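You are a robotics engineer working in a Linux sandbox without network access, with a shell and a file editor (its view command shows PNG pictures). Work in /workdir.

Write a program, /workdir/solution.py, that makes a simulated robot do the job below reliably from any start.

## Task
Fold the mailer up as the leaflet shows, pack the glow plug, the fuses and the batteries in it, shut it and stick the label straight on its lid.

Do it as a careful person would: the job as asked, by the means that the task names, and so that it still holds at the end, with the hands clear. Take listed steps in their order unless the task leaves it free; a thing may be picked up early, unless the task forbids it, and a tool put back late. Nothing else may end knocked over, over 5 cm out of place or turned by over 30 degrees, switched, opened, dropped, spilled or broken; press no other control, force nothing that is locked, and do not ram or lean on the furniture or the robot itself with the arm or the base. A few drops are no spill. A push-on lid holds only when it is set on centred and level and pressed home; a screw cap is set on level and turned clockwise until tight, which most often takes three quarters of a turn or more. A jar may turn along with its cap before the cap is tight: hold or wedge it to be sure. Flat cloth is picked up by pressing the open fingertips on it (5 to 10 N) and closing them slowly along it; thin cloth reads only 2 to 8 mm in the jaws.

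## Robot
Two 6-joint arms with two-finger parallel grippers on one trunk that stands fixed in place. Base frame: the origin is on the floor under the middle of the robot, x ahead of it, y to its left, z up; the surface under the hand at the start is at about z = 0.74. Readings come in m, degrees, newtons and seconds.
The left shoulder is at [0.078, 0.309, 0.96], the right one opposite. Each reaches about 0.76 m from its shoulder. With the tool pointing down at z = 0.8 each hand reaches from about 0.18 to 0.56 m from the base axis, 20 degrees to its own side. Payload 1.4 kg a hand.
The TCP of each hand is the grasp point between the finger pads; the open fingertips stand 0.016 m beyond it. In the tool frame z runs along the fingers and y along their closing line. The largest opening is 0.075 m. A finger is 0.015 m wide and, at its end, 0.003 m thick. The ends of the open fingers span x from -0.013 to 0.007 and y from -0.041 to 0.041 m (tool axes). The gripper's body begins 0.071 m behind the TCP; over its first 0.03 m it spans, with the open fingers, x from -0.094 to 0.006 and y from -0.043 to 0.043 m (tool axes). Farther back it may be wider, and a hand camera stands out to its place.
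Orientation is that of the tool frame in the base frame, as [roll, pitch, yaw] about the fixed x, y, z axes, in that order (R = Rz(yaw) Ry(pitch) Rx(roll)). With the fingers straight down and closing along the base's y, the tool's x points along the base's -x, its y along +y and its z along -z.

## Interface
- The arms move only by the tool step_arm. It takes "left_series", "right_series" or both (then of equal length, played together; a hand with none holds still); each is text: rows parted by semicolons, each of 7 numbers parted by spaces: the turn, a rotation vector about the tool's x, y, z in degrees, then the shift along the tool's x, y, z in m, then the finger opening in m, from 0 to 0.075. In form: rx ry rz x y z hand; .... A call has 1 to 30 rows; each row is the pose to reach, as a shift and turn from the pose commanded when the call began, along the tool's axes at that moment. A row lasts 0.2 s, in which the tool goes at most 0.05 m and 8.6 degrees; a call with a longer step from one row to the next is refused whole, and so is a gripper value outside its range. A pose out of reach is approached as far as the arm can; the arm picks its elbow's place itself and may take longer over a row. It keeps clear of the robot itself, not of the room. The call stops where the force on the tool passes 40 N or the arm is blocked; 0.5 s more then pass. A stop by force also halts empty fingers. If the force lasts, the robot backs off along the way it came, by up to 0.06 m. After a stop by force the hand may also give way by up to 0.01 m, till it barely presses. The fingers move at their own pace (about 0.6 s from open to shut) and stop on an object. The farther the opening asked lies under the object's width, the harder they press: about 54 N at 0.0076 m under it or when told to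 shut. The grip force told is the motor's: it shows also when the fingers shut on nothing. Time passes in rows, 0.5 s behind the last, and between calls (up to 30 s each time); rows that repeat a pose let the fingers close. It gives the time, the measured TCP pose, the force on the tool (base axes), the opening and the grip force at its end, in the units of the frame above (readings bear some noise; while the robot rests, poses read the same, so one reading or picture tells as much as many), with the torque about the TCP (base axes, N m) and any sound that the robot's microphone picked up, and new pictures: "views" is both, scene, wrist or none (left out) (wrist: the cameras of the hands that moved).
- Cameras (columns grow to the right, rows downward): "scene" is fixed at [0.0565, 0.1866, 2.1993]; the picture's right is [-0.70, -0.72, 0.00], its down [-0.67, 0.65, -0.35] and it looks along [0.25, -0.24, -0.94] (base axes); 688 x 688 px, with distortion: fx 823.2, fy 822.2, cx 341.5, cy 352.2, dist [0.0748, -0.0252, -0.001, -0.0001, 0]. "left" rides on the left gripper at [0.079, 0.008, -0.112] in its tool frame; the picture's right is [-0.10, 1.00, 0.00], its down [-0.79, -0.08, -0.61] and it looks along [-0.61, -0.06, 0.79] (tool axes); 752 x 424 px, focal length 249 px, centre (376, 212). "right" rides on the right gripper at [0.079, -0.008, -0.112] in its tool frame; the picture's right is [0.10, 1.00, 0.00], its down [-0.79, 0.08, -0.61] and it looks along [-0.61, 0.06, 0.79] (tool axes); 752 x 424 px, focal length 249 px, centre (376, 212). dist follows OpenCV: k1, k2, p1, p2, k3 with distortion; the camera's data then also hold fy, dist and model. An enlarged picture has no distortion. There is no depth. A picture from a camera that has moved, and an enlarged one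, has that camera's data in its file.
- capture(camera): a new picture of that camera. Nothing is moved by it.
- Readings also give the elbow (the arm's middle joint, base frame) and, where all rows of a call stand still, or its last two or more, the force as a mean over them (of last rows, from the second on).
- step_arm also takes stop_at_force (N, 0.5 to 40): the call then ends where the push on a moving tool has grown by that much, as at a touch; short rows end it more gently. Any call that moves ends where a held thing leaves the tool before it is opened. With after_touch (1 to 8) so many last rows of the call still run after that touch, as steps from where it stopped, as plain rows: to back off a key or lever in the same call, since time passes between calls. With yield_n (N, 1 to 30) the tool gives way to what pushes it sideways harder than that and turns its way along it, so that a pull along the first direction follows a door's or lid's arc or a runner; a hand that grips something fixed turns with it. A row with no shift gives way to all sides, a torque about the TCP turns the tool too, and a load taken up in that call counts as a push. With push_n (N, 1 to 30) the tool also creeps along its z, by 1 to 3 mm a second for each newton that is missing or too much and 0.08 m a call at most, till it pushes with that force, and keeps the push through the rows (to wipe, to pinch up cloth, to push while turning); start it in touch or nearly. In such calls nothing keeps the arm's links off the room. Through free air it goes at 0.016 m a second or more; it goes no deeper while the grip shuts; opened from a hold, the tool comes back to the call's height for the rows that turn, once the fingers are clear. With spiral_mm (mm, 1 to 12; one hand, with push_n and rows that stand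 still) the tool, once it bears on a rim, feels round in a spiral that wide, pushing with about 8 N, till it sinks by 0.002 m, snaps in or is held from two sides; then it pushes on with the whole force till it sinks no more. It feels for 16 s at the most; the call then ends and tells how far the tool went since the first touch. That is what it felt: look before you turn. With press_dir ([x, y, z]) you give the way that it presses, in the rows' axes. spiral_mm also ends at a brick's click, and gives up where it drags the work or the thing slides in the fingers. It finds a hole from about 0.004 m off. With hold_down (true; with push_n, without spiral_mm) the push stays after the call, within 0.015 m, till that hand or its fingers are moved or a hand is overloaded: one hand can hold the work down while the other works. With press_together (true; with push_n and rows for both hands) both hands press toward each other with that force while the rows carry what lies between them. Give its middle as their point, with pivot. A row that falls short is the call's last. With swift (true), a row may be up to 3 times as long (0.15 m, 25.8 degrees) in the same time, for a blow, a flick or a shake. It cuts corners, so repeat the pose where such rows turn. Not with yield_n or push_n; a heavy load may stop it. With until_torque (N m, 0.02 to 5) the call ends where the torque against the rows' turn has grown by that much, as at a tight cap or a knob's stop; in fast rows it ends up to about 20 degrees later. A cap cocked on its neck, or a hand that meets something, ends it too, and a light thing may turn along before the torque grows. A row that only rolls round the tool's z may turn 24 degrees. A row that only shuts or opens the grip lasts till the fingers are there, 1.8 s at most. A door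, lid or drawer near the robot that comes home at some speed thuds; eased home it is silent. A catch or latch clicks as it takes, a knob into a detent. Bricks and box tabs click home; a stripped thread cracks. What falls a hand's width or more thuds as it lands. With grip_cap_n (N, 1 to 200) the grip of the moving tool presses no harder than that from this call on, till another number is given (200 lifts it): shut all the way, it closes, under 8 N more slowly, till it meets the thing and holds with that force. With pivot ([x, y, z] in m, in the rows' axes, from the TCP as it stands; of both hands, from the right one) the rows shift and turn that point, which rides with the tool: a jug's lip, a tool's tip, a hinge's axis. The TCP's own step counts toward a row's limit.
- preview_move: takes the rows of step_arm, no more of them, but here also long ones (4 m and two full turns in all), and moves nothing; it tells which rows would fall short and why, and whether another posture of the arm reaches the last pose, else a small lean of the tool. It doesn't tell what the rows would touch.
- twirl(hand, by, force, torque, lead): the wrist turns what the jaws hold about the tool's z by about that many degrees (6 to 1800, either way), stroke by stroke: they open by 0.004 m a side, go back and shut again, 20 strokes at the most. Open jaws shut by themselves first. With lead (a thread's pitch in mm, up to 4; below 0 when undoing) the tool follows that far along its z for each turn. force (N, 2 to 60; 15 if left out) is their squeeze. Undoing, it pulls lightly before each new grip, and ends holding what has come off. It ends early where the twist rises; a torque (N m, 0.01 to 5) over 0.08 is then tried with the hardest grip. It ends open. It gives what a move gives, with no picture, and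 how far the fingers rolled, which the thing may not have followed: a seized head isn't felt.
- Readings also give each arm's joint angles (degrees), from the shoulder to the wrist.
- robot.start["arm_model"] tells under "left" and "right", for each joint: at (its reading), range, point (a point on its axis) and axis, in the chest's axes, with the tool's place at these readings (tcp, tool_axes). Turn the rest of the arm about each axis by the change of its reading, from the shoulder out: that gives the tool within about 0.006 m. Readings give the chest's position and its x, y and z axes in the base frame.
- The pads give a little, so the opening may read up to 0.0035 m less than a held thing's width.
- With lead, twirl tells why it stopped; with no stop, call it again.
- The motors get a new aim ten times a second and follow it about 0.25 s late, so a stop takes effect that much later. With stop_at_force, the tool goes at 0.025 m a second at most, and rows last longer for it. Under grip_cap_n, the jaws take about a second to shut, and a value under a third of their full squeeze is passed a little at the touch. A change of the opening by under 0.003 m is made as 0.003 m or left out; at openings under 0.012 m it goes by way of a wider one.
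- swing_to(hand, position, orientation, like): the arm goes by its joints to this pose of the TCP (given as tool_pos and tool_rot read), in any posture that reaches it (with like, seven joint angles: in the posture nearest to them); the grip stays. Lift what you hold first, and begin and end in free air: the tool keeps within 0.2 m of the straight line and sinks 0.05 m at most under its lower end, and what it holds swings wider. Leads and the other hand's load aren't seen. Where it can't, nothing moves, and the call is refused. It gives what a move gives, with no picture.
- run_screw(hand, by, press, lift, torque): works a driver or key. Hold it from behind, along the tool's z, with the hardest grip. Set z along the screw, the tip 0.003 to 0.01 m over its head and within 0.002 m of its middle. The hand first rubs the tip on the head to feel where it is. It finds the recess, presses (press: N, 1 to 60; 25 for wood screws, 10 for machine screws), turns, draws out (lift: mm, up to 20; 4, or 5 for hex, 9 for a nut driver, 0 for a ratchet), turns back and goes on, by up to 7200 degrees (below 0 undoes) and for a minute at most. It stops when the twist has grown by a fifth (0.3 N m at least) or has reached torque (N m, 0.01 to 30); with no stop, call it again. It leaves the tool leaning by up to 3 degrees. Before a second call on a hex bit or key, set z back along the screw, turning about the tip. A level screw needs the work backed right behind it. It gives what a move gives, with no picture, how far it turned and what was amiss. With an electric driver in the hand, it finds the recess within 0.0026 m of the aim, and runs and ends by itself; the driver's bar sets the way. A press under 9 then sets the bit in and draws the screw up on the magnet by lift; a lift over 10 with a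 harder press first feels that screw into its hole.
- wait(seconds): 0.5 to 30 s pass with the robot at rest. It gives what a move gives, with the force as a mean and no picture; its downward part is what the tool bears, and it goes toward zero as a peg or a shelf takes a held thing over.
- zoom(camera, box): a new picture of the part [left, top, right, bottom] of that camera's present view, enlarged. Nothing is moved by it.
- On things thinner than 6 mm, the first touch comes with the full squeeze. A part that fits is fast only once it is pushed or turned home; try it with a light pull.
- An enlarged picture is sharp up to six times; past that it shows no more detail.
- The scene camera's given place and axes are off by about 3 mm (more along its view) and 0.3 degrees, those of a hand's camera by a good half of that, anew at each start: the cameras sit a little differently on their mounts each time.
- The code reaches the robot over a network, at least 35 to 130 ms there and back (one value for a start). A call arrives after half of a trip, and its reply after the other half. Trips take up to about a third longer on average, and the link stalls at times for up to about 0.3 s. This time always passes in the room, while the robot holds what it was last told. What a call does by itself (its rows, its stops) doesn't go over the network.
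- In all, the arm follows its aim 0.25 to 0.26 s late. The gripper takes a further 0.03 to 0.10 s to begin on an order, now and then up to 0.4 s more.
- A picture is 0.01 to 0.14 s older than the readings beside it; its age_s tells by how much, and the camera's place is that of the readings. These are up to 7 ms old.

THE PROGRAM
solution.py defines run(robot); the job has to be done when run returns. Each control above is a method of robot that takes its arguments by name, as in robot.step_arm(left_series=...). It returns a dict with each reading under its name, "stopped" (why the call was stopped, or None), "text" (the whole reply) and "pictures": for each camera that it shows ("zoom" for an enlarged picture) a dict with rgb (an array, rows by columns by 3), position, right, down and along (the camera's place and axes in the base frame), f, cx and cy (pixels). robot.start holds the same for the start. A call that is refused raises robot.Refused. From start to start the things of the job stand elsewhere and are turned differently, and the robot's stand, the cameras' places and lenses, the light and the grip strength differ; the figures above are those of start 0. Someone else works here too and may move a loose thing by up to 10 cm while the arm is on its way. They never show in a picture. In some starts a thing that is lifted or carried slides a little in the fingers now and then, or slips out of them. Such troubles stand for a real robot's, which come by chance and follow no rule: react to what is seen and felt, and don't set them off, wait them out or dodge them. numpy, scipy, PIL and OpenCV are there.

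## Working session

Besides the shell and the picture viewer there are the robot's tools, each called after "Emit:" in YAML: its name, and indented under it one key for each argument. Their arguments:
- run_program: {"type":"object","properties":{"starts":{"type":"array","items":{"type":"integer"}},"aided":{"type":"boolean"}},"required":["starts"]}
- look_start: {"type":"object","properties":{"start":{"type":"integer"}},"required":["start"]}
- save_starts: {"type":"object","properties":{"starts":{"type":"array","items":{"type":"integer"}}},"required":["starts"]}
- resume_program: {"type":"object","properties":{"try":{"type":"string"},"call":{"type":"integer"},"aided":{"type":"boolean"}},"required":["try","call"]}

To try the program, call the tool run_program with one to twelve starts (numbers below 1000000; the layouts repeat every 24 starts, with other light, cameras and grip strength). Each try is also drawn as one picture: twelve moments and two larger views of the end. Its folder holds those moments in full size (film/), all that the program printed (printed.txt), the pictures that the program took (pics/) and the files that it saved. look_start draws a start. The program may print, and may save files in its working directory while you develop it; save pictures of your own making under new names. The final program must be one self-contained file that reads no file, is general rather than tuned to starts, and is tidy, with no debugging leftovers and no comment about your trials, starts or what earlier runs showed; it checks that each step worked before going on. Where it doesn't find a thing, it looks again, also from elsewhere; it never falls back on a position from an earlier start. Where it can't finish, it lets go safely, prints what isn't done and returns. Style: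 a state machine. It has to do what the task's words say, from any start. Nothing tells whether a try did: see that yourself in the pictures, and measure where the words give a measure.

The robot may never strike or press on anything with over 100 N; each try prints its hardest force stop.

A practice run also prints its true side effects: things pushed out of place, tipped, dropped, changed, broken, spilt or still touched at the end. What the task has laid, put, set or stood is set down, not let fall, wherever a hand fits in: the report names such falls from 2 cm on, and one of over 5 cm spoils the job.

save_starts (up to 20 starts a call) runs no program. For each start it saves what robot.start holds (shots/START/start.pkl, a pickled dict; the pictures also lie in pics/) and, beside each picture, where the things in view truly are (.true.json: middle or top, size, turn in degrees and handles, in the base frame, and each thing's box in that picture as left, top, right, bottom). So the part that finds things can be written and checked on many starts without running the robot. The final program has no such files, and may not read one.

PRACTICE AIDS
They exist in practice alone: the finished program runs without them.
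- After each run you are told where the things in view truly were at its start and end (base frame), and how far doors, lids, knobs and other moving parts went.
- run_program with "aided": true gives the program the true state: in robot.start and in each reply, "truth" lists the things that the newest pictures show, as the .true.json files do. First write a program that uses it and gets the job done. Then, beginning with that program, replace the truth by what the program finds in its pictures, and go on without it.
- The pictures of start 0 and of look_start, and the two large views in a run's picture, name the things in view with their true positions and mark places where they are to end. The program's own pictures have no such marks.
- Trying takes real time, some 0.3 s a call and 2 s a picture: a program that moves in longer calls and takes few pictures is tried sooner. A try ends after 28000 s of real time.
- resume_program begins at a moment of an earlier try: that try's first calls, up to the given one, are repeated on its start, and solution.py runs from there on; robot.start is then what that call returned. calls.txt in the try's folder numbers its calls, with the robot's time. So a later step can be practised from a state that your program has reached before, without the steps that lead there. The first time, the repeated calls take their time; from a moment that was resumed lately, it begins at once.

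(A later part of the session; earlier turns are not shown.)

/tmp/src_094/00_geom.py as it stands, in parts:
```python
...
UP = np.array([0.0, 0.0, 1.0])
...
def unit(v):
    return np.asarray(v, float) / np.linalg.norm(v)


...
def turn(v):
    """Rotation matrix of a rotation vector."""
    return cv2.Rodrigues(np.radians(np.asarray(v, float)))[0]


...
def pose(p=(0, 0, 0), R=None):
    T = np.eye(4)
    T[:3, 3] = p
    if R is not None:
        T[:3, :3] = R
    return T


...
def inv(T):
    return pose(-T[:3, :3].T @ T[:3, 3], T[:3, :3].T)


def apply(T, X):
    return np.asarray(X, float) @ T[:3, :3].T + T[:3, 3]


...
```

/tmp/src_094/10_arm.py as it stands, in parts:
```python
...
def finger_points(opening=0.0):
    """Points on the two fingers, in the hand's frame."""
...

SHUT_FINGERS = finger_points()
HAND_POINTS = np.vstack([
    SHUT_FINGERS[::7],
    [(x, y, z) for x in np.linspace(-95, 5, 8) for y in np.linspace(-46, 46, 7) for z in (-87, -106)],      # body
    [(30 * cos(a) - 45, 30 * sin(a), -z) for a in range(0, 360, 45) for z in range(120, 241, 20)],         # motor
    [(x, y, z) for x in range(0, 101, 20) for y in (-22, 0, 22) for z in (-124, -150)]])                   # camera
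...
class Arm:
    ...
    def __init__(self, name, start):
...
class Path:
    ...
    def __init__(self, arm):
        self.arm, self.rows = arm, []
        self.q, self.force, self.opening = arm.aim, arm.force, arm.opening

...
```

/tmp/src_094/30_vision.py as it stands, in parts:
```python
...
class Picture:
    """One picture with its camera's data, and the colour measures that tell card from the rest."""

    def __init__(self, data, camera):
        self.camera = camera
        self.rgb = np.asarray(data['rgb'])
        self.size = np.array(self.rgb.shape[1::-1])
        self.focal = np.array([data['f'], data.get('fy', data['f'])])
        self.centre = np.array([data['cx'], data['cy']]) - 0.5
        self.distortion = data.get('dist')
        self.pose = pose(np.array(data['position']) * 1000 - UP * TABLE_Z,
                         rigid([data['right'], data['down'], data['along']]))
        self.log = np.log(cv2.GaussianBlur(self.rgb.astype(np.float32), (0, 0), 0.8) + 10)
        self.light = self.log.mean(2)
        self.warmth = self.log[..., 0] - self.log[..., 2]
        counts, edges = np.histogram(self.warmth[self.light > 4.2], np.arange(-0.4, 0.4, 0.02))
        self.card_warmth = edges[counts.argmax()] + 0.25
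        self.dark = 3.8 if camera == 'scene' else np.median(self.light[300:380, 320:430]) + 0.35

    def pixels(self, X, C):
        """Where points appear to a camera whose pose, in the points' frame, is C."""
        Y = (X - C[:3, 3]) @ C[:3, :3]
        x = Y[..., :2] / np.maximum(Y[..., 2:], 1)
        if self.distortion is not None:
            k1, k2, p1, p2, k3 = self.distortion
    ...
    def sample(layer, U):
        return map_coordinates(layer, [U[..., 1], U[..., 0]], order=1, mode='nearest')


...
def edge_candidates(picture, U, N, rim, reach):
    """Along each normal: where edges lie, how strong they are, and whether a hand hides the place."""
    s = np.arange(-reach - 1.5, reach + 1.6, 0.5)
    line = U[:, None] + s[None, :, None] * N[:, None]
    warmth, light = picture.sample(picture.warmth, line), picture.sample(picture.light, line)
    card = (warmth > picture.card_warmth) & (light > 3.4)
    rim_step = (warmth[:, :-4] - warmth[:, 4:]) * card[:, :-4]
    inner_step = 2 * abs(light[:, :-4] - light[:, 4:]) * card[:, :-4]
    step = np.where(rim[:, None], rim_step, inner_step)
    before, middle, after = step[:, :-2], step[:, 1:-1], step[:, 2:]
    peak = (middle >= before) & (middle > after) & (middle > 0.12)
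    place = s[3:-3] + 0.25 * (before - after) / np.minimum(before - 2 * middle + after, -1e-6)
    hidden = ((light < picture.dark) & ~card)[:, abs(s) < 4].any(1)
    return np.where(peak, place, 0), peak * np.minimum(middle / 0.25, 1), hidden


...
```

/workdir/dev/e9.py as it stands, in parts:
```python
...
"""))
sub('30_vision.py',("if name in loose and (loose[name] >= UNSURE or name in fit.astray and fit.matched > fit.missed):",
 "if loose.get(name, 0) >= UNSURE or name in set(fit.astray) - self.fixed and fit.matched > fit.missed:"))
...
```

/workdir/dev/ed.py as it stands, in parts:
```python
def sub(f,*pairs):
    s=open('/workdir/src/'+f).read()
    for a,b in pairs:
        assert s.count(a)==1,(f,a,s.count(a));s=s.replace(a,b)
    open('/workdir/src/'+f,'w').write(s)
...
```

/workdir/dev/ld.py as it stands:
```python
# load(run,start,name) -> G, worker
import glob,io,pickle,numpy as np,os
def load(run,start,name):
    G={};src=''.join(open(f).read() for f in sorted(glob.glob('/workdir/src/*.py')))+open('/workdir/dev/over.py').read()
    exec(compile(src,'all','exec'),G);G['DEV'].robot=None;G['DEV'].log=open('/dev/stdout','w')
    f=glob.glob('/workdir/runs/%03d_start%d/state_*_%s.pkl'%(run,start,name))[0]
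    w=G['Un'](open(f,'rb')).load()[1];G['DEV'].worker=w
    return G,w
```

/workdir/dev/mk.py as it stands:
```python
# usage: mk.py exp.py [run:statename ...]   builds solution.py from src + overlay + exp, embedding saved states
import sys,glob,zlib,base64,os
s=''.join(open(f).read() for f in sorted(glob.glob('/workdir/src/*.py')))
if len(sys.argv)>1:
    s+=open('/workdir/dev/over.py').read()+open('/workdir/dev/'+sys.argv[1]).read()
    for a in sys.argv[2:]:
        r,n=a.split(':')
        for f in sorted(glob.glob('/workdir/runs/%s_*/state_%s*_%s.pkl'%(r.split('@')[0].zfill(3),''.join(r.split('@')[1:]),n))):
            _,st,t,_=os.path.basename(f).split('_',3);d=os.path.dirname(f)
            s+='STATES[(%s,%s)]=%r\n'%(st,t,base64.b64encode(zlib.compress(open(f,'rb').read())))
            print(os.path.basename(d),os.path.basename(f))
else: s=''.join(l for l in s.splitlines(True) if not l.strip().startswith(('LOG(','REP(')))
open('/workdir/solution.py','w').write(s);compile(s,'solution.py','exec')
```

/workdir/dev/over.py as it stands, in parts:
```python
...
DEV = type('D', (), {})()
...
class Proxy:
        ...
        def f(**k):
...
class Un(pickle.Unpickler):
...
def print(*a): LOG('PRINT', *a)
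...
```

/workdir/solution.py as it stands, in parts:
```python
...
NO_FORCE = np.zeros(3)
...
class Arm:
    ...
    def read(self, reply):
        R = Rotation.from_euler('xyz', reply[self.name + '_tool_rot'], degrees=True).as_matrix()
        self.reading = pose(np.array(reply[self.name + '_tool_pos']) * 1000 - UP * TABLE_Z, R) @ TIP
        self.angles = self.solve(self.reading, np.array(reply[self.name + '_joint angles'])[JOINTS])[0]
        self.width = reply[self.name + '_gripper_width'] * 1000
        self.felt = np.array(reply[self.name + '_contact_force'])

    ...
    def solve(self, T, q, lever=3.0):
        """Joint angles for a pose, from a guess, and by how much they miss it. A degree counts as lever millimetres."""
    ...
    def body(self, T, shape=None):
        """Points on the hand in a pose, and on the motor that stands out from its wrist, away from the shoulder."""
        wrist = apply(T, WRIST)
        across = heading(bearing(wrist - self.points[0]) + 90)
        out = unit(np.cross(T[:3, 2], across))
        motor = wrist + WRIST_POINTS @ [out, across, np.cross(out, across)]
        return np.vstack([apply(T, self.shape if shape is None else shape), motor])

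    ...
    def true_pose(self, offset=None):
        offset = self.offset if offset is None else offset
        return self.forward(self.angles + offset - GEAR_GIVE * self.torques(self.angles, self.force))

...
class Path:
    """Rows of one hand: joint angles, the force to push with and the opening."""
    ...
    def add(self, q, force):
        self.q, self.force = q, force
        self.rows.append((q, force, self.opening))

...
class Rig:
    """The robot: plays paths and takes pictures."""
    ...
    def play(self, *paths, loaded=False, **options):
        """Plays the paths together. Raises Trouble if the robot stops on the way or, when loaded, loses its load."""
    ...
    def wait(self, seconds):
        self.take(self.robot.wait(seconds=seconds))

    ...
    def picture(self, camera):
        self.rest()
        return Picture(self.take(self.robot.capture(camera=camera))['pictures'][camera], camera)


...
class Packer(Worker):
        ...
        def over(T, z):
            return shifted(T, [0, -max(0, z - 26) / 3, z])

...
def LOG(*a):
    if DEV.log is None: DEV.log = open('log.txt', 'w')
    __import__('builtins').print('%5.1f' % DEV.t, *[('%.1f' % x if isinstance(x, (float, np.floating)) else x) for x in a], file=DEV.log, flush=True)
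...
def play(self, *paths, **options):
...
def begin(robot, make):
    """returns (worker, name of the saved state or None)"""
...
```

```bash
cd /workdir && cat > /tmp/a.py <<'E'
import sys; sys.path.insert(0,'dev')
from ld import *
np.set_printoptions(precision=1,suppress=True,linewidth=200)
G,w=load(94,96,'recover353'); a=w.left
globals().update({k:G[k] for k in ('apply','pose','turn','inv','unit','HAND_POINTS')})
def pts(a,q):
    T=np.eye(4);P=[];A=[]
    for point,axis,angle in zip(a.points,a.axes,q-a.zero):
        P.append(apply(T,point));A.append(T[:3,:3]@axis);R=turn(axis*angle);T=T@pose(point-R@point,R)
    return np.array(P),np.array(A),T@a.end
for q in [(-3.5,73.9,33.5,68.6,47,-10.1),(-8.9,71.7,33.6,68.6,50.2,-11.7),(-14.5,63.8,31.1,70.8,53.6,-11.8),(-6.6,76.9,33.6,67,46.9,-13.6),(-13.5,67.2,34.1,69.1,52.1,-12.9),(0,50,60,70,90,0),(0,50,60,88,90,0)]:
    P,A,T=pts(a,np.array(q)); f=unit(P[3]-P[2]); F=pose(P[3],np.c_[f,A[3],np.cross(f,A[3])])
    cam=apply(inv(F)@T,np.array([[79,8,-128],[100,0,-124],[100,0,-150],[100,22,-150],[100,-22,-150],[0,0,0],[-45,0,-185]]))
    print(q,'\n',*cam)
print(apply(inv(F),P))
E
python3 /tmp/a.py; ls start0/pics; python3 -c "
import cv2,numpy as np
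a=cv2.imread('runs/095_start96/film.png');print(a.shape)"; ls runs/095_start96/pics runs/095_start96/film
```

```text
(-3.5, 73.9, 33.5, 68.6, 47, -10.1) 
 [-101.7  -15.4 -148.7] [-123.6  -21.2 -151.7] [-126.1   -3.5 -132.8] [-120.3   12.4 -147. ] [-131.9  -19.3 -118.7] [ -15.5 -118.6 -216.6] [  9.6   1.8 -71.3]
(-8.9, 71.7, 33.6, 68.6, 50.2, -11.7) 
 [-100.5   -9.4 -151.5] [-122.4  -14.8 -155.2] [-125.     1.9 -135.4] [-118.8   18.4 -148.5] [-131.3  -14.7 -122.3] [ -14.3 -109.7 -223.7] [  9.6   1.7 -71.2]
(-14.5, 63.8, 31.1, 70.8, 53.6, -11.8) 
 [-106.1   -5.5 -148.1] [-128.1  -10.8 -151.3] [-130.1    4.7 -130.5] [-124.4   22.  -142.7] [-135.8  -12.7 -118.2] [ -22.3 -100.8 -229.3] [  6.9   1.6 -71.4]
(-6.6, 76.9, 33.6, 67, 46.9, -13.6) 
 [ -94.7  -10.2 -156. ] [-116.6  -15.  -160.6] [-119.6    2.8 -141.9] [-112.2   18.4 -155.5] [-127.1  -12.8 -128.3] [  -8.7 -116.9 -218.5] [ 11.6   1.8 -71. ]
(-13.5, 67.2, 34.1, 69.1, 52.1, -12.9) 
 [-100.9   -5.4 -152.3] [-122.8  -10.3 -156.3] [-125.3    5.7 -135.9] [-118.8   22.6 -148.4] [-131.9  -11.2 -123.5] [ -15.6 -104.1 -227.7] [  9.    1.6 -71.2]
(0, 50, 60, 70, 90, 0) 
 [-109.2    8.  -141. ] [-129.7   -0.  -147.3] [-132.5   -0.  -121.4] [-132.5   22.  -121.4] [-132.5  -22.  -121.4] [ -16.8   -0.  -259.6] [  7.8  -0.  -70.8]
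(0, 50, 60, 88, 90, 0) 
 [-147.5    8.  -100.3] [-168.8   -0.  -100. ] [-163.5   -0.   -74.5] [-163.5   22.   -74.5] [-163.5  -22.   -74.5] [ -96.2   -0.  -241.7] [-14.5  -0.  -69.8]
[[-450.2    0.  -233.5]
 [-434.8    0.  -190.7]
 [-252.2    0.     0. ]
 [   0.     0.     0. ]
 [  23.7    0.   -80.4]
 [ -22.2   -0.  -106.9]]
000_left.json
000_left.png
000_right.json
000_right.png
000_scene.json
000_scene.png
(1000, 1280, 3)
runs/095_start96/film:
00_0s.png
01_26s.png
02_51s.png
03_76s.png
04_104s.png
05_136s.png
06_180s.png
07_227s.png
08_282s.png
09_351s.png
10_436s.png
11_529s.png

runs/095_start96/pics:
386_zoom.json
386_zoom.png
393_left.json
393_left.png
394_right.json
394_right.png
399_zoom.json
399_zoom.png
407_zoom.json
407_zoom.png
415_zoom.json
415_zoom.png
```

```bash
cd /workdir && cat > dev/x13.py <<'E'
def experiment(robot):
    w,name=begin(robot,Job);a=w.left;R=w.rig
    def show(tag,r=None):
        R.wait(1.5);LOG(tag,'q',a.angles,'aim',a.aim-a.offset,'cmd q',a.solve(a.command,a.angles)[0],'F',a.felt)
    LOG('offset',a.offset)
    for q in [(-3.5,60,45,60,47,-10),(-3.5,60,45,75,47,-10),(-3.5,60,45,82,47,-10),(-3.5,60,30,75,47,-10),(-3.5,60,30,75,70,-10),(-3.5,60,30,82,90,-10),(-25,60,30,75,47,-10),(-25,68,30,75,47,-10),(-3.5,68,30,75,47,-10),(-3.5,73.9,30.5,75,47,-10),(-25,73.9,30.5,75,47,-10)]:
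        p=Path(a);s=p.q;g=np.array(q)+a.offset
        for t in np.linspace(0,1,8)[1:]:p.add(s+(g-s)*t,NO_FORCE)
        try:R.play(p)
        except Trouble as e:LOG('T',e)
        show(str(q))
_take=Rig.take
def take(self,reply):
    for l in reply.get('text','').split('\n'):
        if l.strip() and not l.startswith(('t:','left_','right_','chest')):LOG('     >',l[:300])
    return _take(self,reply)
Rig.take=take
E
python3 dev/mk.py x13.py 94@96:take_stock342 && python3 -c "import ast;ast.parse(open('solution.py').read())"
```

```text
094_start96 state_96_5006_take_stock342.pkl
```

Emit:
resume_program:
  try: "094_start96"
  call: 342
  aided: true

```text
start 96: the program ran to its end; ended at 550 s after 22 calls; force stops 0; side effects: none; picture: runs/096_start96/film.png
truly, at the start (base frame, m): mailer middle [0.489, -0.136, 0.741], turned -125.0 degrees; glow plug middle [0.439, 0.194, 0.749], turned -45.0 degrees; mailer inside top [0.493, -0.139, 0.743], turned -125.0 degrees; fuses middle [0.422, 0.079, 0.748], turned 117.0 degrees; batteries middle [0.548, 0.236, 0.748], turned -57.0 degrees; label middle [0.449, -0.469, 0.815], turned -60.0 degrees; mailer right front ear middle [0.355, -0.182, 0.741], turned to -0.0 degrees (shut 90.0, open 0.0); mailer front wall middle [0.42, -0.087, 0.741], turned to 0.0 degrees (shut 90.0, open 0.0); mailer right outer wall middle [0.419, -0.237, 0.741], turned to -0.0 degrees (shut 90.0, open 0.0); mailer right wall top middle [0.401, -0.263, 0.741], turned to 0.0 degrees (shut 90.0, open 0.0); mailer right inner wall middle [0.382, -0.289, 0.741], turned to 0.0 degrees (shut 90.0, open 0.0); mailer right back ear middle [0.493, -0.279, 0.741], turned to 0.0 degrees (shut 90.0, open 0.0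); mailer left front ear middle [0.486, 0.006, 0.741], turned to -0.0 degrees (shut 90.0, open 0.0); mailer back wall middle [0.56, -0.185, 0.741], turned to -0.0 degrees (shut 90.0, open 0.0); mailer left outer wall middle [0.56, -0.036, 0.741], turned to -0.0 degrees (shut 90.0, open 0.0); mailer left wall top middle [0.578, -0.009, 0.741], turned to 0.0 degrees (shut 90.0, open 0.0)
truly, at the end (base frame, m): mailer middle [0.444, 0.054, 0.741], turned -92.0 degrees; glow plug middle [0.484, 0.456, 0.749], turned -44.0 degrees; mailer inside top [0.448, 0.054, 0.743], turned -92.0 degrees; fuses middle [0.367, 0.448, 0.748], turned 119.0 degrees; batteries middle [0.565, 0.359, 0.748], turned -59.0 degrees; label middle [0.449, -0.469, 0.815], turned -60.0 degrees; mailer left inner wall middle [0.45, 0.24, 0.742], turned to 0.1 degrees (shut 90.0, open 0.0); mailer left wall top middle [0.449, 0.208, 0.742], turned to -0.1 degrees (shut 90.0, open 0.0); mailer left back ear middle [0.518, 0.166, 0.765], turned to 1.4 degrees (shut 90.0, open 0.0); mailer left outer wall middle [0.448, 0.176, 0.742], turned to 0.0 degrees (shut 90.0, open 0.0); mailer left lid wing middle [0.563, 0.153, 0.839], turned to 0.2 degrees (shut 90.0, open 0.0); mailer right inner wall middle [0.437, -0.133, 0.742], turned to 0.0 degrees (shut 90.0, open 0.0); mailer left front ear middle [0.381, 0.171, 0.767], turned to -1.0 degrees (shut 90.0, open 0.0); mailer right wall top middle [0.438, -0.101, 0.742], turned to -0.0 degrees (shut 90.0, open 0.0); mailer right front ear middle [0.397, -0.035, 0.776], turned to 89.3 degrees (shut 90.0, open 0.0); mailer right outer wall middle [0.439, -0.069, 0.742], turned to 0.0 degrees (shut 90.0, open 0.0)
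truly, parts that move: mailer right front ear turns from 90 (shut) to 0 (open) degrees: -0 at the start, -0 to 89.3 on the way, 89.3 at the end; mailer front wall turns from 90 (shut) to 0 (open) degrees: 0 at the start, 0 to 68.6 on the way, 68.6 at the end; mailer right outer wall turns from 90 (shut) to 0 (open) degrees: -0 at the start, -0 to -0 on the way, 0 at the end; mailer right wall top turns from 90 (shut) to 0 (open) degrees: 0 at the start, 0 to 0 on the way, -0 at the end; mailer right inner wall turns from 90 (shut) to 0 (open) degrees: 0 at the start, 0 to 0 on the way, 0 at the end; mailer right back ear turns from 90 (shut) to 0 (open) degrees: 0 at the start, 0 to 80.7 on the way, 80.7 at the end; mailer left front ear turns from 90 (shut) to 0 (open) degrees: -0 at the start, -1 to -0 on the way, -1 at the end; mailer back wall turns from 90 (shut) to 0 (open) degrees: -0 at the start, -0 to 58.8 on the way, 58.8 at the end
```

```bash
cd /workdir && cut -c1-330 runs/096_start96/log.txt | sed 's/  */ /g' | awk '!s[substr($0,7)]++'
```

```text
502.3 resumed (96, 5006) take_stock342
502.3 offset [-1.6 0.7 0.4 4.8 -1.5 2.5]
505.8 > left joints allow a turn about the tool's z of: [110.0, -130.0]
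507.9 (-3.5, 60, 45, 60, 47, -10) q [-3.2 60.9 44.1 61.2 47.5 -9.8] aim [ -3.5 60. 45. 60. 47. -10. ] cmd q [-3.1 61. 44.1 60.7 46.3 -9.4] F [-1.5 -0.1 0.1]
512.1 (-3.5, 60, 45, 75, 47, -10) q [-3.2 60.8 44.1 75.7 47.4 -9.5] aim [ -3.5 60. 45. 75. 47. -10. ] cmd q [-3. 61. 44.1 75.7 46.4 -9.4] F [-5.8 -0.8 -1.1]
516.2 (-3.5, 60, 45, 82, 47, -10) q [-3.2 61. 43.9 76.8 47.3 -9.5] aim [ -3.5 60. 45. 82. 47. -10. ] cmd q [-3. 61. 44.1 82.7 46.4 -9.4] F [ 0.5 0. -1.5]
520.3 (-3.5, 60, 30, 75, 47, -10) q [-3.2 59.1 31.2 71.4 47.2 -9.6] aim [ -3.5 60. 30. 75. 47. -10. ] cmd q [-3.1 60.9 29.2 74.3 46.4 -9.3] F [-7.1 -0.5 -1.1]
524.5 (-3.5, 60, 30, 75, 70, -10) q [-3.2 60.4 30.6 70.4 69.8 -9.4] aim [ -3.5 60. 30. 75. 70. -10. ] cmd q [-3.1 60.9 29.2 74.3 70.7 -9.3] F [-8.8 -1. -2.6]
528.8 (-3.5, 60, 30, 82, 90, -10) q [-3.2 60.8 32.4 69.8 89.8 -9.4] aim [ -3.5 60. 30. 82. 90. -10. ] cmd q [-3. 60.9 29.1 82.6 90.7 -9.4] F [-21.5 -1.2 -8.4]
533.4 (-25, 60, 30, 75, 47, -10) q [-25.4 61.7 28.9 73.6 47.4 -9.6] aim [-25. 60. 30. 75. 47. -10.] cmd q [-25.5 61. 29.1 74.4 46.4 -9.4] F [3.4 1.7 0.5]
537.6 (-25, 68, 30, 75, 47, -10) q [-25.5 68.3 29.3 72.3 47.3 -9.6] aim [-25. 68. 30. 75. 47. -10.] cmd q [-25.5 68.9 29.2 74.3 46.4 -9.3] F [-1.8 -2.2 -0.2]
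541.7 (-3.5, 68, 30, 75, 47, -10) q [-2.9 68.4 34.1 68.5 47. -9. ] aim [ -3.5 68. 30. 75. 47. -10. ] cmd q [-3.1 68.9 29.2 74.3 46.4 -9.3] F [-30.6 -5.4 -6.1]
545.9 (-3.5, 73.9, 30.5, 75, 47, -10) q [-2.9 73.2 32.9 70.3 47. -8.9] aim [ -3.5 73.9 30.5 75. 47. -10. ] cmd q [-3.1 74.8 31.4 74.3 46.4 -9.3] F [-8.3 -1.2 -0.1]
550.2 (-25, 73.9, 30.5, 75, 47, -10) q [-25.5 75.9 32.2 72.8 47.3 -9.8] aim [-25. 73.9 30.5 75. 47. -10. ] cmd q [-25.5 74.8 31.4 74.3 46.4 -9.3] F [-2.3 -1.3 -1.3]
```

```bash
cd /workdir && cat > dev/x13.py <<'E'
def experiment(robot):
    w,name=begin(robot,Job);R=w.rig
    def to(a,q):
        p=Path(a);s=p.q;g=np.array(q)+a.offset
        for t in np.linspace(0,1,9)[1:]:p.add(s+(g-s)*t,NO_FORCE)
        try:R.play(p)
        except Trouble as e:LOG('T',e)
        r=R.take(R.robot.wait(seconds=1.5));X=a.body(a.true_pose())
        LOG(a.name[0],q,'q',a.angles,'cmd',a.solve(a.command,a.angles)[0][1:4],'F',a.felt,'M',r[a.name+'_moment'],'xmax',X[X[:,0].argmax()].round())
    a=w.left
    for q in [(-40,45,45,60,90,0),(-40,60,30,82,90,0),(-25,60,30,82,90,0),(-12,60,30,82,90,0),(-3,60,30,82,90,0)]: to(a,q)
    R.picture('scene');R.picture('right')
    for q in [(-3,45,45,82,90,0),(-3,30,45,82,90,0),(-3,30,30,82,90,0),(-3,20,70,82,90,0)]: to(a,q)
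    a=w.right
    for q in [(-3,40,45,60,90,0),(-3,60,30,82,90,0),(-30,60,30,82,90,0)]: to(a,q)
E
python3 dev/mk.py x13.py 94@96:take_stock342 && python3 -c "import ast;ast.parse(open('solution.py').read())"
```

```text
094_start96 state_96_5006_take_stock342.pkl
```

Emit:
resume_program:
  try: "094_start96"
  call: 342
  aided: true

```text
start 96: the program ran to its end; ended at 558 s after 27 calls; force stops 0; side effects: none; picture: runs/097_start96/film.png
truly, at the start (base frame, m): mailer middle [0.489, -0.136, 0.741], turned -125.0 degrees; glow plug middle [0.439, 0.194, 0.749], turned -45.0 degrees; mailer inside top [0.493, -0.139, 0.743], turned -125.0 degrees; fuses middle [0.422, 0.079, 0.748], turned 117.0 degrees; batteries middle [0.548, 0.236, 0.748], turned -57.0 degrees; label middle [0.449, -0.469, 0.815], turned -60.0 degrees; mailer right front ear middle [0.355, -0.182, 0.741], turned to -0.0 degrees (shut 90.0, open 0.0); mailer front wall middle [0.42, -0.087, 0.741], turned to 0.0 degrees (shut 90.0, open 0.0); mailer right outer wall middle [0.419, -0.237, 0.741], turned to -0.0 degrees (shut 90.0, open 0.0); mailer right wall top middle [0.401, -0.263, 0.741], turned to 0.0 degrees (shut 90.0, open 0.0); mailer right inner wall middle [0.382, -0.289, 0.741], turned to 0.0 degrees (shut 90.0, open 0.0); mailer right back ear middle [0.493, -0.279, 0.741], turned to 0.0 degrees (shut 90.0, open 0.0); mailer left front ear middle [0.486, 0.006, 0.741], turned to -0.0 degrees (shut 90.0, open 0.0); mailer back wall middle [0.56, -0.185, 0.741], turned to -0.0 degrees (shut 90.0, open 0.0); mailer left outer wall middle [0.56, -0.036, 0.741], turned to -0.0 degrees (shut 90.0, open 0.0); mailer left wall top middle [0.578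, -0.009, 0.741], turned to 0.0 degrees (shut 90.0, open 0.0)
truly, at the end (base frame, m): mailer middle [0.444, 0.054, 0.741], turned -92.0 degrees; glow plug middle [0.484, 0.456, 0.749], turned -44.0 degrees; mailer inside top [0.448, 0.054, 0.743], turned -92.0 degrees; fuses middle [0.367, 0.448, 0.748], turned 119.0 degrees; batteries middle [0.565, 0.359, 0.748], turned -59.0 degrees; label middle [0.449, -0.469, 0.815], turned -60.0 degrees; label feeder middle [0.484, -0.448, 0.777], turned -60.0 degrees; mailer left front ear middle [0.381, 0.171, 0.767], turned to -1.0 degrees (shut 90.0, open 0.0); mailer left inner wall middle [0.45, 0.24, 0.742], turned to 0.1 degrees (shut 90.0, open 0.0); mailer left lid wing middle [0.563, 0.153, 0.839], turned to 0.2 degrees (shut 90.0, open 0.0); mailer left wall top middle [0.449, 0.208, 0.742], turned to -0.1 degrees (shut 90.0, open 0.0); mailer left outer wall middle [0.448, 0.176, 0.742], turned to 0.0 degrees (shut 90.0, open 0.0); mailer left back ear middle [0.518, 0.166, 0.765], turned to 1.4 degrees (shut 90.0, open 0.0); mailer tuck flap middle [0.594, 0.048, 0.909], turned to 18.0 degrees (shut 90.0, open 0.0); mailer lid middle [0.559, 0.049, 0.838], turned to -0.6 degrees (shut 90.0, open 0.0); mailer front wall middle [0.377, 0.056, 0.768], turned to 68.6 degrees (shut 90.0, open 0.0)
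truly, parts that move: mailer right front ear turns from 90 (shut) to 0 (open) degrees: -0 at the start, -0 to 89.3 on the way, 89.3 at the end; mailer front wall turns from 90 (shut) to 0 (open) degrees: 0 at the start, 0 to 68.6 on the way, 68.6 at the end; mailer right outer wall turns from 90 (shut) to 0 (open) degrees: -0 at the start, -0 to -0 on the way, 0 at the end; mailer right wall top turns from 90 (shut) to 0 (open) degrees: 0 at the start, 0 to 0 on the way, -0 at the end; mailer right inner wall turns from 90 (shut) to 0 (open) degrees: 0 at the start, 0 to 0 on the way, 0 at the end; mailer right back ear turns from 90 (shut) to 0 (open) degrees: 0 at the start, 0 to 80.7 on the way, 80.7 at the end; mailer left front ear turns from 90 (shut) to 0 (open) degrees: -0 at the start, -1 to -0 on the way, -1 at the end; mailer back wall turns from 90 (shut) to 0 (open) degrees: -0 at the start, -0 to 58.8 on the way, 58.8 at the end
```

```bash
cd /workdir && cut -c1-330 runs/097_start96/log.txt | sed 's/  */ /g'; python3 - <<'E'
import cv2,glob,numpy as np
a=cv2.imread(glob.glob('runs/097_start96/pics/*_scene.png')[-1]); b=cv2.imread(glob.glob('runs/097_start96/pics/*_right.png')[-1])
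cv2.imwrite('dev/a.png',np.hstack([a,np.vstack([b,np.zeros((688-424,752,3),np.uint8)])]))
E
```

```text
502.3 resumed (96, 5006) take_stock342
508.3 l (-40, 45, 45, 60, 90, 0) q [-40.4 44.6 45.8 59.6 89.8 0.1] cmd [45.9 44.1 60.6] F [-5.2 -4.6 -2.4] M [-0.01, -0.05, -0.04] xmax [515. 647. 327.]
512.7 l (-40, 60, 30, 82, 90, 0) q [-40.4 59.6 30.2 74.5 90.4 0.4] cmd [60.9 29.2 82.6] F [-6.1 -5.1 -3.1] M [0.3, -0.35, -0.05] xmax [523. 673. 351.]
517.1 l (-25, 60, 30, 82, 90, 0) q [-24.5 60.6 29.1 71.6 90.4 0.9] cmd [61. 29.1 82.7] F [-4.4 -2.4 -2.8] M [0.23, -0.62, 0.0] xmax [613. 540. 337.]
521.5 l (-12, 60, 30, 82, 90, 0) q [-11.7 60.3 30.8 70.6 90.3 1.2] cmd [61. 29.1 82.6] F [-12.8 -3.5 -5.9] M [0.13, -0.72, 0.0] xmax [653. 411. 332.]
525.8 l (-3, 60, 30, 82, 90, 0) q [-2.7 61.5 30.5 72. 90.2 1.1] cmd [60.9 29.2 82.6] F [ 4.1 -0.5 -1.5] M [-0.03, -0.55, 0.0] xmax [665. 330. 308.]
531.5 l (-3, 45, 45, 82, 90, 0) q [-2.7 45.5 45. 79.4 90.2 1.1] cmd [43.8 45.8 82.6] F [6. 0.4 0.7] M [-0.05, -0.21, 0.03] xmax [612. 313. 375.]
535.8 l (-3, 30, 45, 82, 90, 0) q [-2.6 30.1 44.9 81.1 90.3 0.9] cmd [28.8 45.8 82.7] F [4.4 0.7 2.4] M [-0.02, -0.14, -0.04] xmax [553. 336. 493.]
540.4 l (-3, 30, 30, 82, 90, 0) q [-2.6 28.8 27.6 77.7 90.3 0.8] cmd [28.8 29.1 82.7] F [-2.2 0. -4.1] M [0.02, -0.36, 0.02] xmax [540. 313. 516.]
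544.8 l (-3, 20, 70, 82, 90, 0) q [-2.6 20.4 70. 83.2 90.3 0.9] cmd [18.8 70.8 82.7] F [4.6 0.7 1.9] M [-0.02, 0.02, 0.06] xmax [511. 301. 449.]
549.3 r (-3, 40, 45, 60, 90, 0) q [-3.4 38.8 46.8 59.2 90. -0.2] cmd [41. 44.1 60.6] F [-6.7 -0.1 -3.5] M [-0.02, -0.06, 0.08] xmax [ 628. -298. 374.]
553.8 r (-3, 60, 30, 82, 90, 0) q [-3.3 59.1 31.3 81.5 90.2 0.1] cmd [60.9 29.2 82.6] F [-6.7 0.7 -1.1] M [0.05, -0.03, 0.01] xmax [ 652. -316. 325.]
558.1 r (-30, 60, 30, 82, 90, 0) q [-30.5 60.1 31.2 81.8 90.6 0.2] cmd [60.9 29.2 82.6] F [-4. 2.9 -1.2] M [-0.04, 0.0, 0.02] xmax [ 593. -555. 347.]
```

View /workdir/dev/a.png

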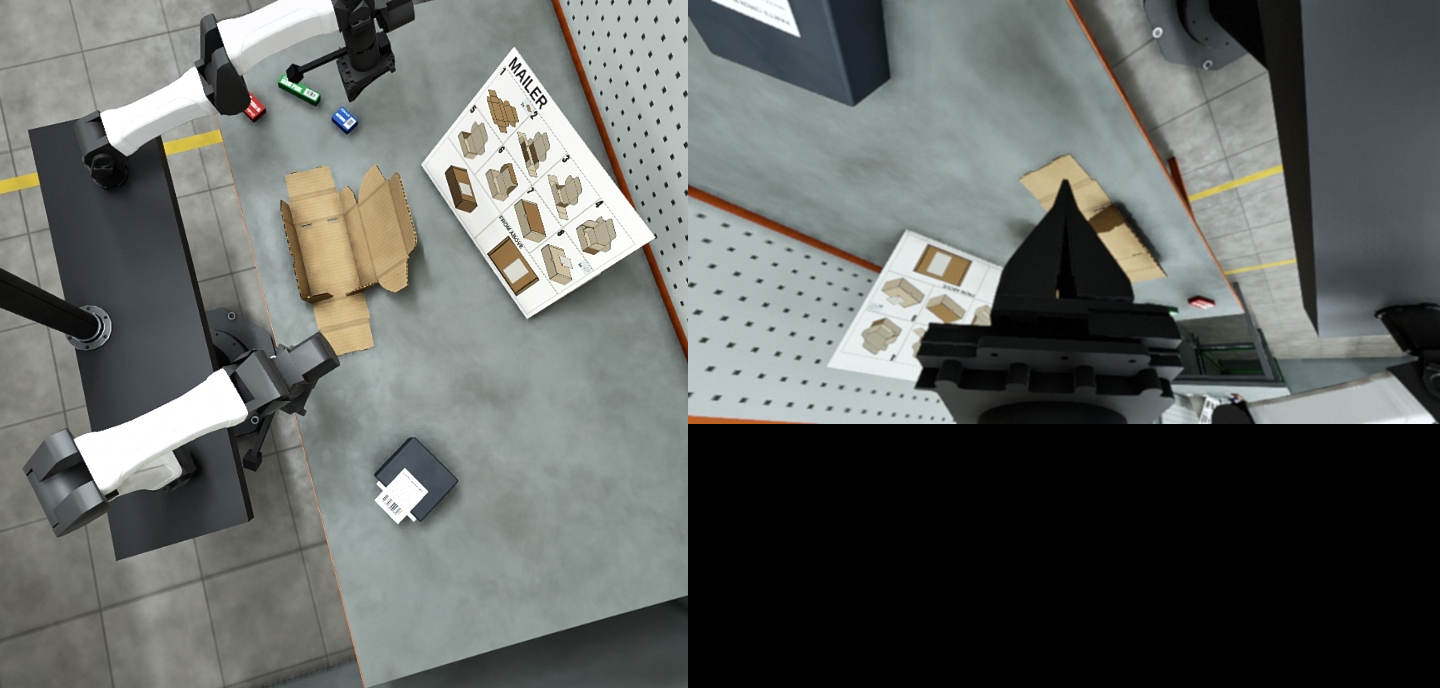

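```bash
cd /workdir && cat dev/ed.py && grep -n 'Picture(' src/*.py dev/over.py dev/dry*.py | cut -c1-200 && ls dev && sed -n 1,60p dev/refit.py 2>/dev/null
```

```text
def sub(f,*pairs):
    s=open('/workdir/src/'+f).read()
    for a,b in pairs:
        assert s.count(a)==1,(f,a,s.count(a));s=s.replace(a,b)
    open('/workdir/src/'+f,'w').write(s)
def cut(f,a,b,new):
    s=open('/workdir/src/'+f).read();i=s.index(a);j=len(s) if b is None else s.index(b,i)
    open('/workdir/src/'+f,'w').write(s[:i]+new+s[j:])
src/10_arm.py:296:        return Picture(self.take(self.robot.capture(camera=camera))['pictures'][camera], camera)
src/60_job.py:73:        pictures = {name: Picture(data, name) for name, data in self.rig.robot.start['pictures'].items()}
a.png
an3.py
an4.py
an6.py
b.png
b.sh
cal.pkl
chk.py
dry.py
dryall.sh
dryr.py
drysum.sh
e1.py
e2.py
e3.py
e4.py
e5.py
e6.py
e7.py
e8.py
e9.py
ed.py
k.py
ld.py
lg.sh
lga.sh
lgb.sh
lib.py
m0.png
m1.png
m2.png
m3.png
mk.py
mont.py
ob.py
off.py
ov.sh
over.py
r1.py
rect.py
replay.py
rmap.py
rolls.sh
rv.sh
sheet.py
t1.py
t10.py
t11.py
t12.py
t13.py
t14.py
t15.py
t16.py
t17.py
t18.py
t19.py
t2.py
t20.py
t21.py
t22.py
t23.py
t24.py
t25.py
t26.py
t27.py
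t28.py
t29.py
t3.py
t30.py
t31.py
t32.py
t33.py
t34.py
t35.py
t36.py
t37.py
t38.py
t39.py
t4.py
t40.py
t41.py
t42.py
t5.py
t6.py
t7.py
t8.py
t9.py
v.sh
vis.py
vt.py
w.sh
warn.py
x1.py
x10.py
x11.py
x12.py
x13.py
x14.py
x15.py
x16.py
x17.py
x18.py
x19.py
x2.py
x3.py
x4.py
x5.py
x6.py
x7.py
x8.py
x9.py
```

```bash
cd /workdir && cat dev/ob.py dev/replay.py; cat dev/mk.py; head -30 src/00_geom.py; grep -n 'Picture' dev/dry.py
```

```text
# usage: ob.py RUNDIR N  -> loads tracker k from obs/N.pkl
import sys,os,pickle,io,numpy as np
G={};exec(compile(open('/workdir/runs/%s/solution.py'%sys.argv[1]).read(),'solution.py','exec'),G);globals().update({k:v for k,v in G.items() if k!='print'})
DEV.robot=None
def load(n): return Un(open('/workdir/runs/%s/obs/%03d.pkl'%(sys.argv[1],n),'rb')).load()
if __name__=='__main__':
  for n in map(int,sys.argv[2:]):
    k,pics,live=load(n)
    for a in k.rig.arms.values():
        print(n,a.name,'true',a.true_pose()[:3,3],'aim',a.forward(a.aim)[:3,3],'q',a.angles+a.offset,'aim',a.aim,'cmd',a.command[:3,3])
    l,r=k.rig.arms.values();print('apart',apart(l.body(l.command),r.body(r.command)),l.low,l.high)
# replays the looks of a chain of runs with the present tracker: replay.py run:first:last ...
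exec(open('/workdir/dev/off.py').read())
x=P=post=None;tm=tq=0;t0=time.time()
for a in sys.argv[1:]:
    r,i,j=a.split(':')
    for n in range(int(i),int(j)+1):
        k,pics,live=obs(glob.glob('/workdir/runs/%s*/obs/%03d.pkl'%(r,n))[0])
        if x is not None:
            old=k.x[24:].copy();reset=not k.P[24:,:24].any();k.x,k.P=x,P
            if reset: k.place(*old)
        b=k.x.copy();ok=k.observe(*pics);x,P=k.x,k.P;f=k.last_fit;tm+=f.matched;tq+=f.missed
        m=live.get('mailer');e='' if m is None else np.r_[k.x[24:26]-np.array(m['centre'][:2])*1000,wrap(k.x[26]-m['yaw'])]
        print(n,'ok' if ok else 'FAIL',f.matched,f.missed,k.why,'%.0f'%abs(f.x[:f.n].reshape(-1,6)[:,:3]).max(),e,k.x[0:6],k.x[9:15])
print(tm,tq,time.time()-t0,k.x[6:9],k.x[15:18])
# usage: mk.py exp.py [run:statename ...]   builds solution.py from src + overlay + exp, embedding saved states
import sys,glob,zlib,base64,os
s=''.join(open(f).read() for f in sorted(glob.glob('/workdir/src/*.py')))
if len(sys.argv)>1:
    s+=open('/workdir/dev/over.py').read()+open('/workdir/dev/'+sys.argv[1]).read()
    for a in sys.argv[2:]:
        r,n=a.split(':')
        for f in sorted(glob.glob('/workdir/runs/%s_*/state_%s*_%s.pkl'%(r.split('@')[0].zfill(3),''.join(r.split('@')[1:]),n))):
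            _,st,t,_=os.path.basename(f).split('_',3);d=os.path.dirname(f)
            s+='STATES[(%s,%s)]=%r\n'%(st,t,base64.b64encode(zlib.compress(open(f,'rb').read())))
            print(os.path.basename(d),os.path.basename(f))
else: s=''.join(l for l in s.splitlines(True) if not l.strip().startswith(('LOG(','REP(')))
open('/workdir/solution.py','w').write(s);compile(s,'solution.py','exec')
"""Folds a roll-end mailer, packs three cartons in it, shuts it and labels it.

Lengths are in millimetres, angles in degrees and forces in newtons; heights count from the table top.
The mailer's frame has its origin under the middle of the base, +y towards the lid and +x to the right.
A hand's pose is that of the middle of its fingertips, with the tool's axes.
"""
import re
from collections import Counter
from itertools import product, takewhile

import cv2
import numpy as np
from scipy.ndimage import map_coordinates
from scipy.spatial import cKDTree
from scipy.spatial.transform import Rotation

TABLE_Z = 740.0
UP = np.array([0.0, 0.0, 1.0])
HANDS = ('left', 'right')


class Trouble(Exception):
    """A step did not go as it should."""


# ---------------------------------------------------------------- geometry

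def sin(a):
    return np.sin(np.radians(a))

37:    G['Rig'].swing_to=sw;G['Rig'].take=take;G['Worker'].look=lambda *a,**k:None;G['REP']=lambda *a:None;G['Picture'].__init__,pi=(lambda s,d,c:pi(s,d,c) if DEV.t==0 else None),G['Picture'].__init__
```

```bash
cd /workdir && cat > /tmp/e.py <<'E'
import sys; sys.path.insert(0,'dev')
from ed import *
sub('30_vision.py',
('''    def __init__(self, data, camera):
        self.camera = camera
''','''    def __init__(self, data, camera, arm):
        self.camera = camera
'''),
('''        self.dark = 3.8 if camera == 'scene' else np.median(self.light[300:380, 320:430]) + 0.35
''','''        self.dark = 3.8 if camera == 'scene' else np.median(self.light[300:380, 320:430]) + 0.35
        self.own_hand = np.zeros_like(self.light)       # where the hand that carries the camera hides the view
        for part in hand_parts(arm.width) if arm else ():
            corners = self.pixels(apply(arm.reading, part), self.pose).round().astype(np.int32)
            cv2.fillConvexPoly(self.own_hand, cv2.convexHull(corners), 1)
        self.own_hand = cv2.dilate(self.own_hand, np.ones((7, 7)))
'''),
('''    peak = (middle >= before) & (middle > after) & (middle > 0.12)
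''','''    own_hand = picture.sample(picture.own_hand, line) > 0.5
    peak = (middle >= before) & (middle > after) & (middle > 0.12) & ~own_hand[:, 3:-3]
'''),
("hidden = ((light < picture.dark) & ~card)[:, abs(s) < 4].any(1)","hidden = (own_hand | (light < picture.dark) & ~card)[:, abs(s) < 4].any(1)"))
sub('10_arm.py',
('''SHUT_FINGERS = finger_points()
HAND_POINTS = np.vstack([
    SHUT_FINGERS[::7],
    [(x, y, z) for x in np.linspace(-95, 5, 8) for y in np.linspace(-46, 46, 7) for z in (-87, -106)],      # body
''','''def hand_parts(opening):
    """Points on each of the convex parts that the gripper is made of."""
    fingers = [finger_points(opening)[side::2] for side in (0, 1)]
    return [BODY_POINTS] + [part for finger in fingers for part in (finger[:160], finger[150:])]


SHUT_FINGERS = finger_points()
BODY_POINTS = np.array([(x, y, z) for x in np.linspace(-95, 5, 8) for y in np.linspace(-46, 46, 7) for z in (-87, -106)])
HAND_POINTS = np.vstack([
    SHUT_FINGERS[::7], BODY_POINTS,
'''),
("['pictures'][camera], camera)","['pictures'][camera], camera, self.arms.get(camera))"))
sub('60_job.py',("Picture(data, name) for","Picture(data, name, self.rig.arms.get(name)) for"))
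E
python3 /tmp/e.py && sed -i "s/lambda s,d,c:pi(s,d,c)/lambda s,d,c,a:pi(s,d,c,a)/" dev/dry.py && cat > dev/ob2.py <<'E'
# obs(path) -> tracker, pictures, live truth, with the present src
import glob,io,pickle,os,sys,time,numpy as np,cv2
G={};src=''.join(open(f).read() for f in sorted(glob.glob(os.environ.get('SRC','/workdir/src')+'/*.py')))+open('/workdir/dev/over.py').read()
exec(compile(src,'all','exec'),G);DEV=G['DEV'];DEV.robot=None;DEV.log=open('/dev/null','w')
globals().update({k:v for k,v in G.items() if k not in('print','__builtins__')})
def obs(path):
    k,pics,live=Un(open(path,'rb')).load();P=[]
    for d,png in pics:
        T=d['pose'];data=dict(rgb=cv2.imdecode(png,1),f=d['focal'][0],fy=d['focal'][1],cx=d['centre'][0]+.5,cy=d['centre'][1]+.5,dist=d['distortion'],position=(T[:3,3]+UP*740)/1000,right=T[:3,0],down=T[:3,1],along=T[:3,2])
        P.append(Picture(data,d['camera'],*([k.rig.arms.get(d['camera'])] if 'hand_parts' in G else [])))
    return k,P,live
E
cat > /tmp/a.py <<'E'
exec(open('/workdir/dev/ob2.py').read())
rows=[]
for p in ['094_start114/obs/088','094_start96/obs/032']+[f[:-4].replace('runs/','') for f in sorted(glob.glob('runs/094_start95/obs/*.pkl')) if max(a.width for a in Un(open(f,'rb')).load()[0].rig.arms.values())>40][2:3]:
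    k,P,l=obs('runs/%s.pkl'%p);I=[]
    for q in P:
        i=q.rgb[...,::-1].copy();c,_=cv2.findContours(q.own_hand.astype(np.uint8),cv2.RETR_LIST,cv2.CHAIN_APPROX_NONE);cv2.drawContours(i,c,-1,(0,255,0));I.append(i[130:,180:580])
    rows.append(np.vstack(I))
cv2.imwrite('dev/a.png',np.hstack(rows))
E
python3 /tmp/a.py
```

```text
(no output)
```

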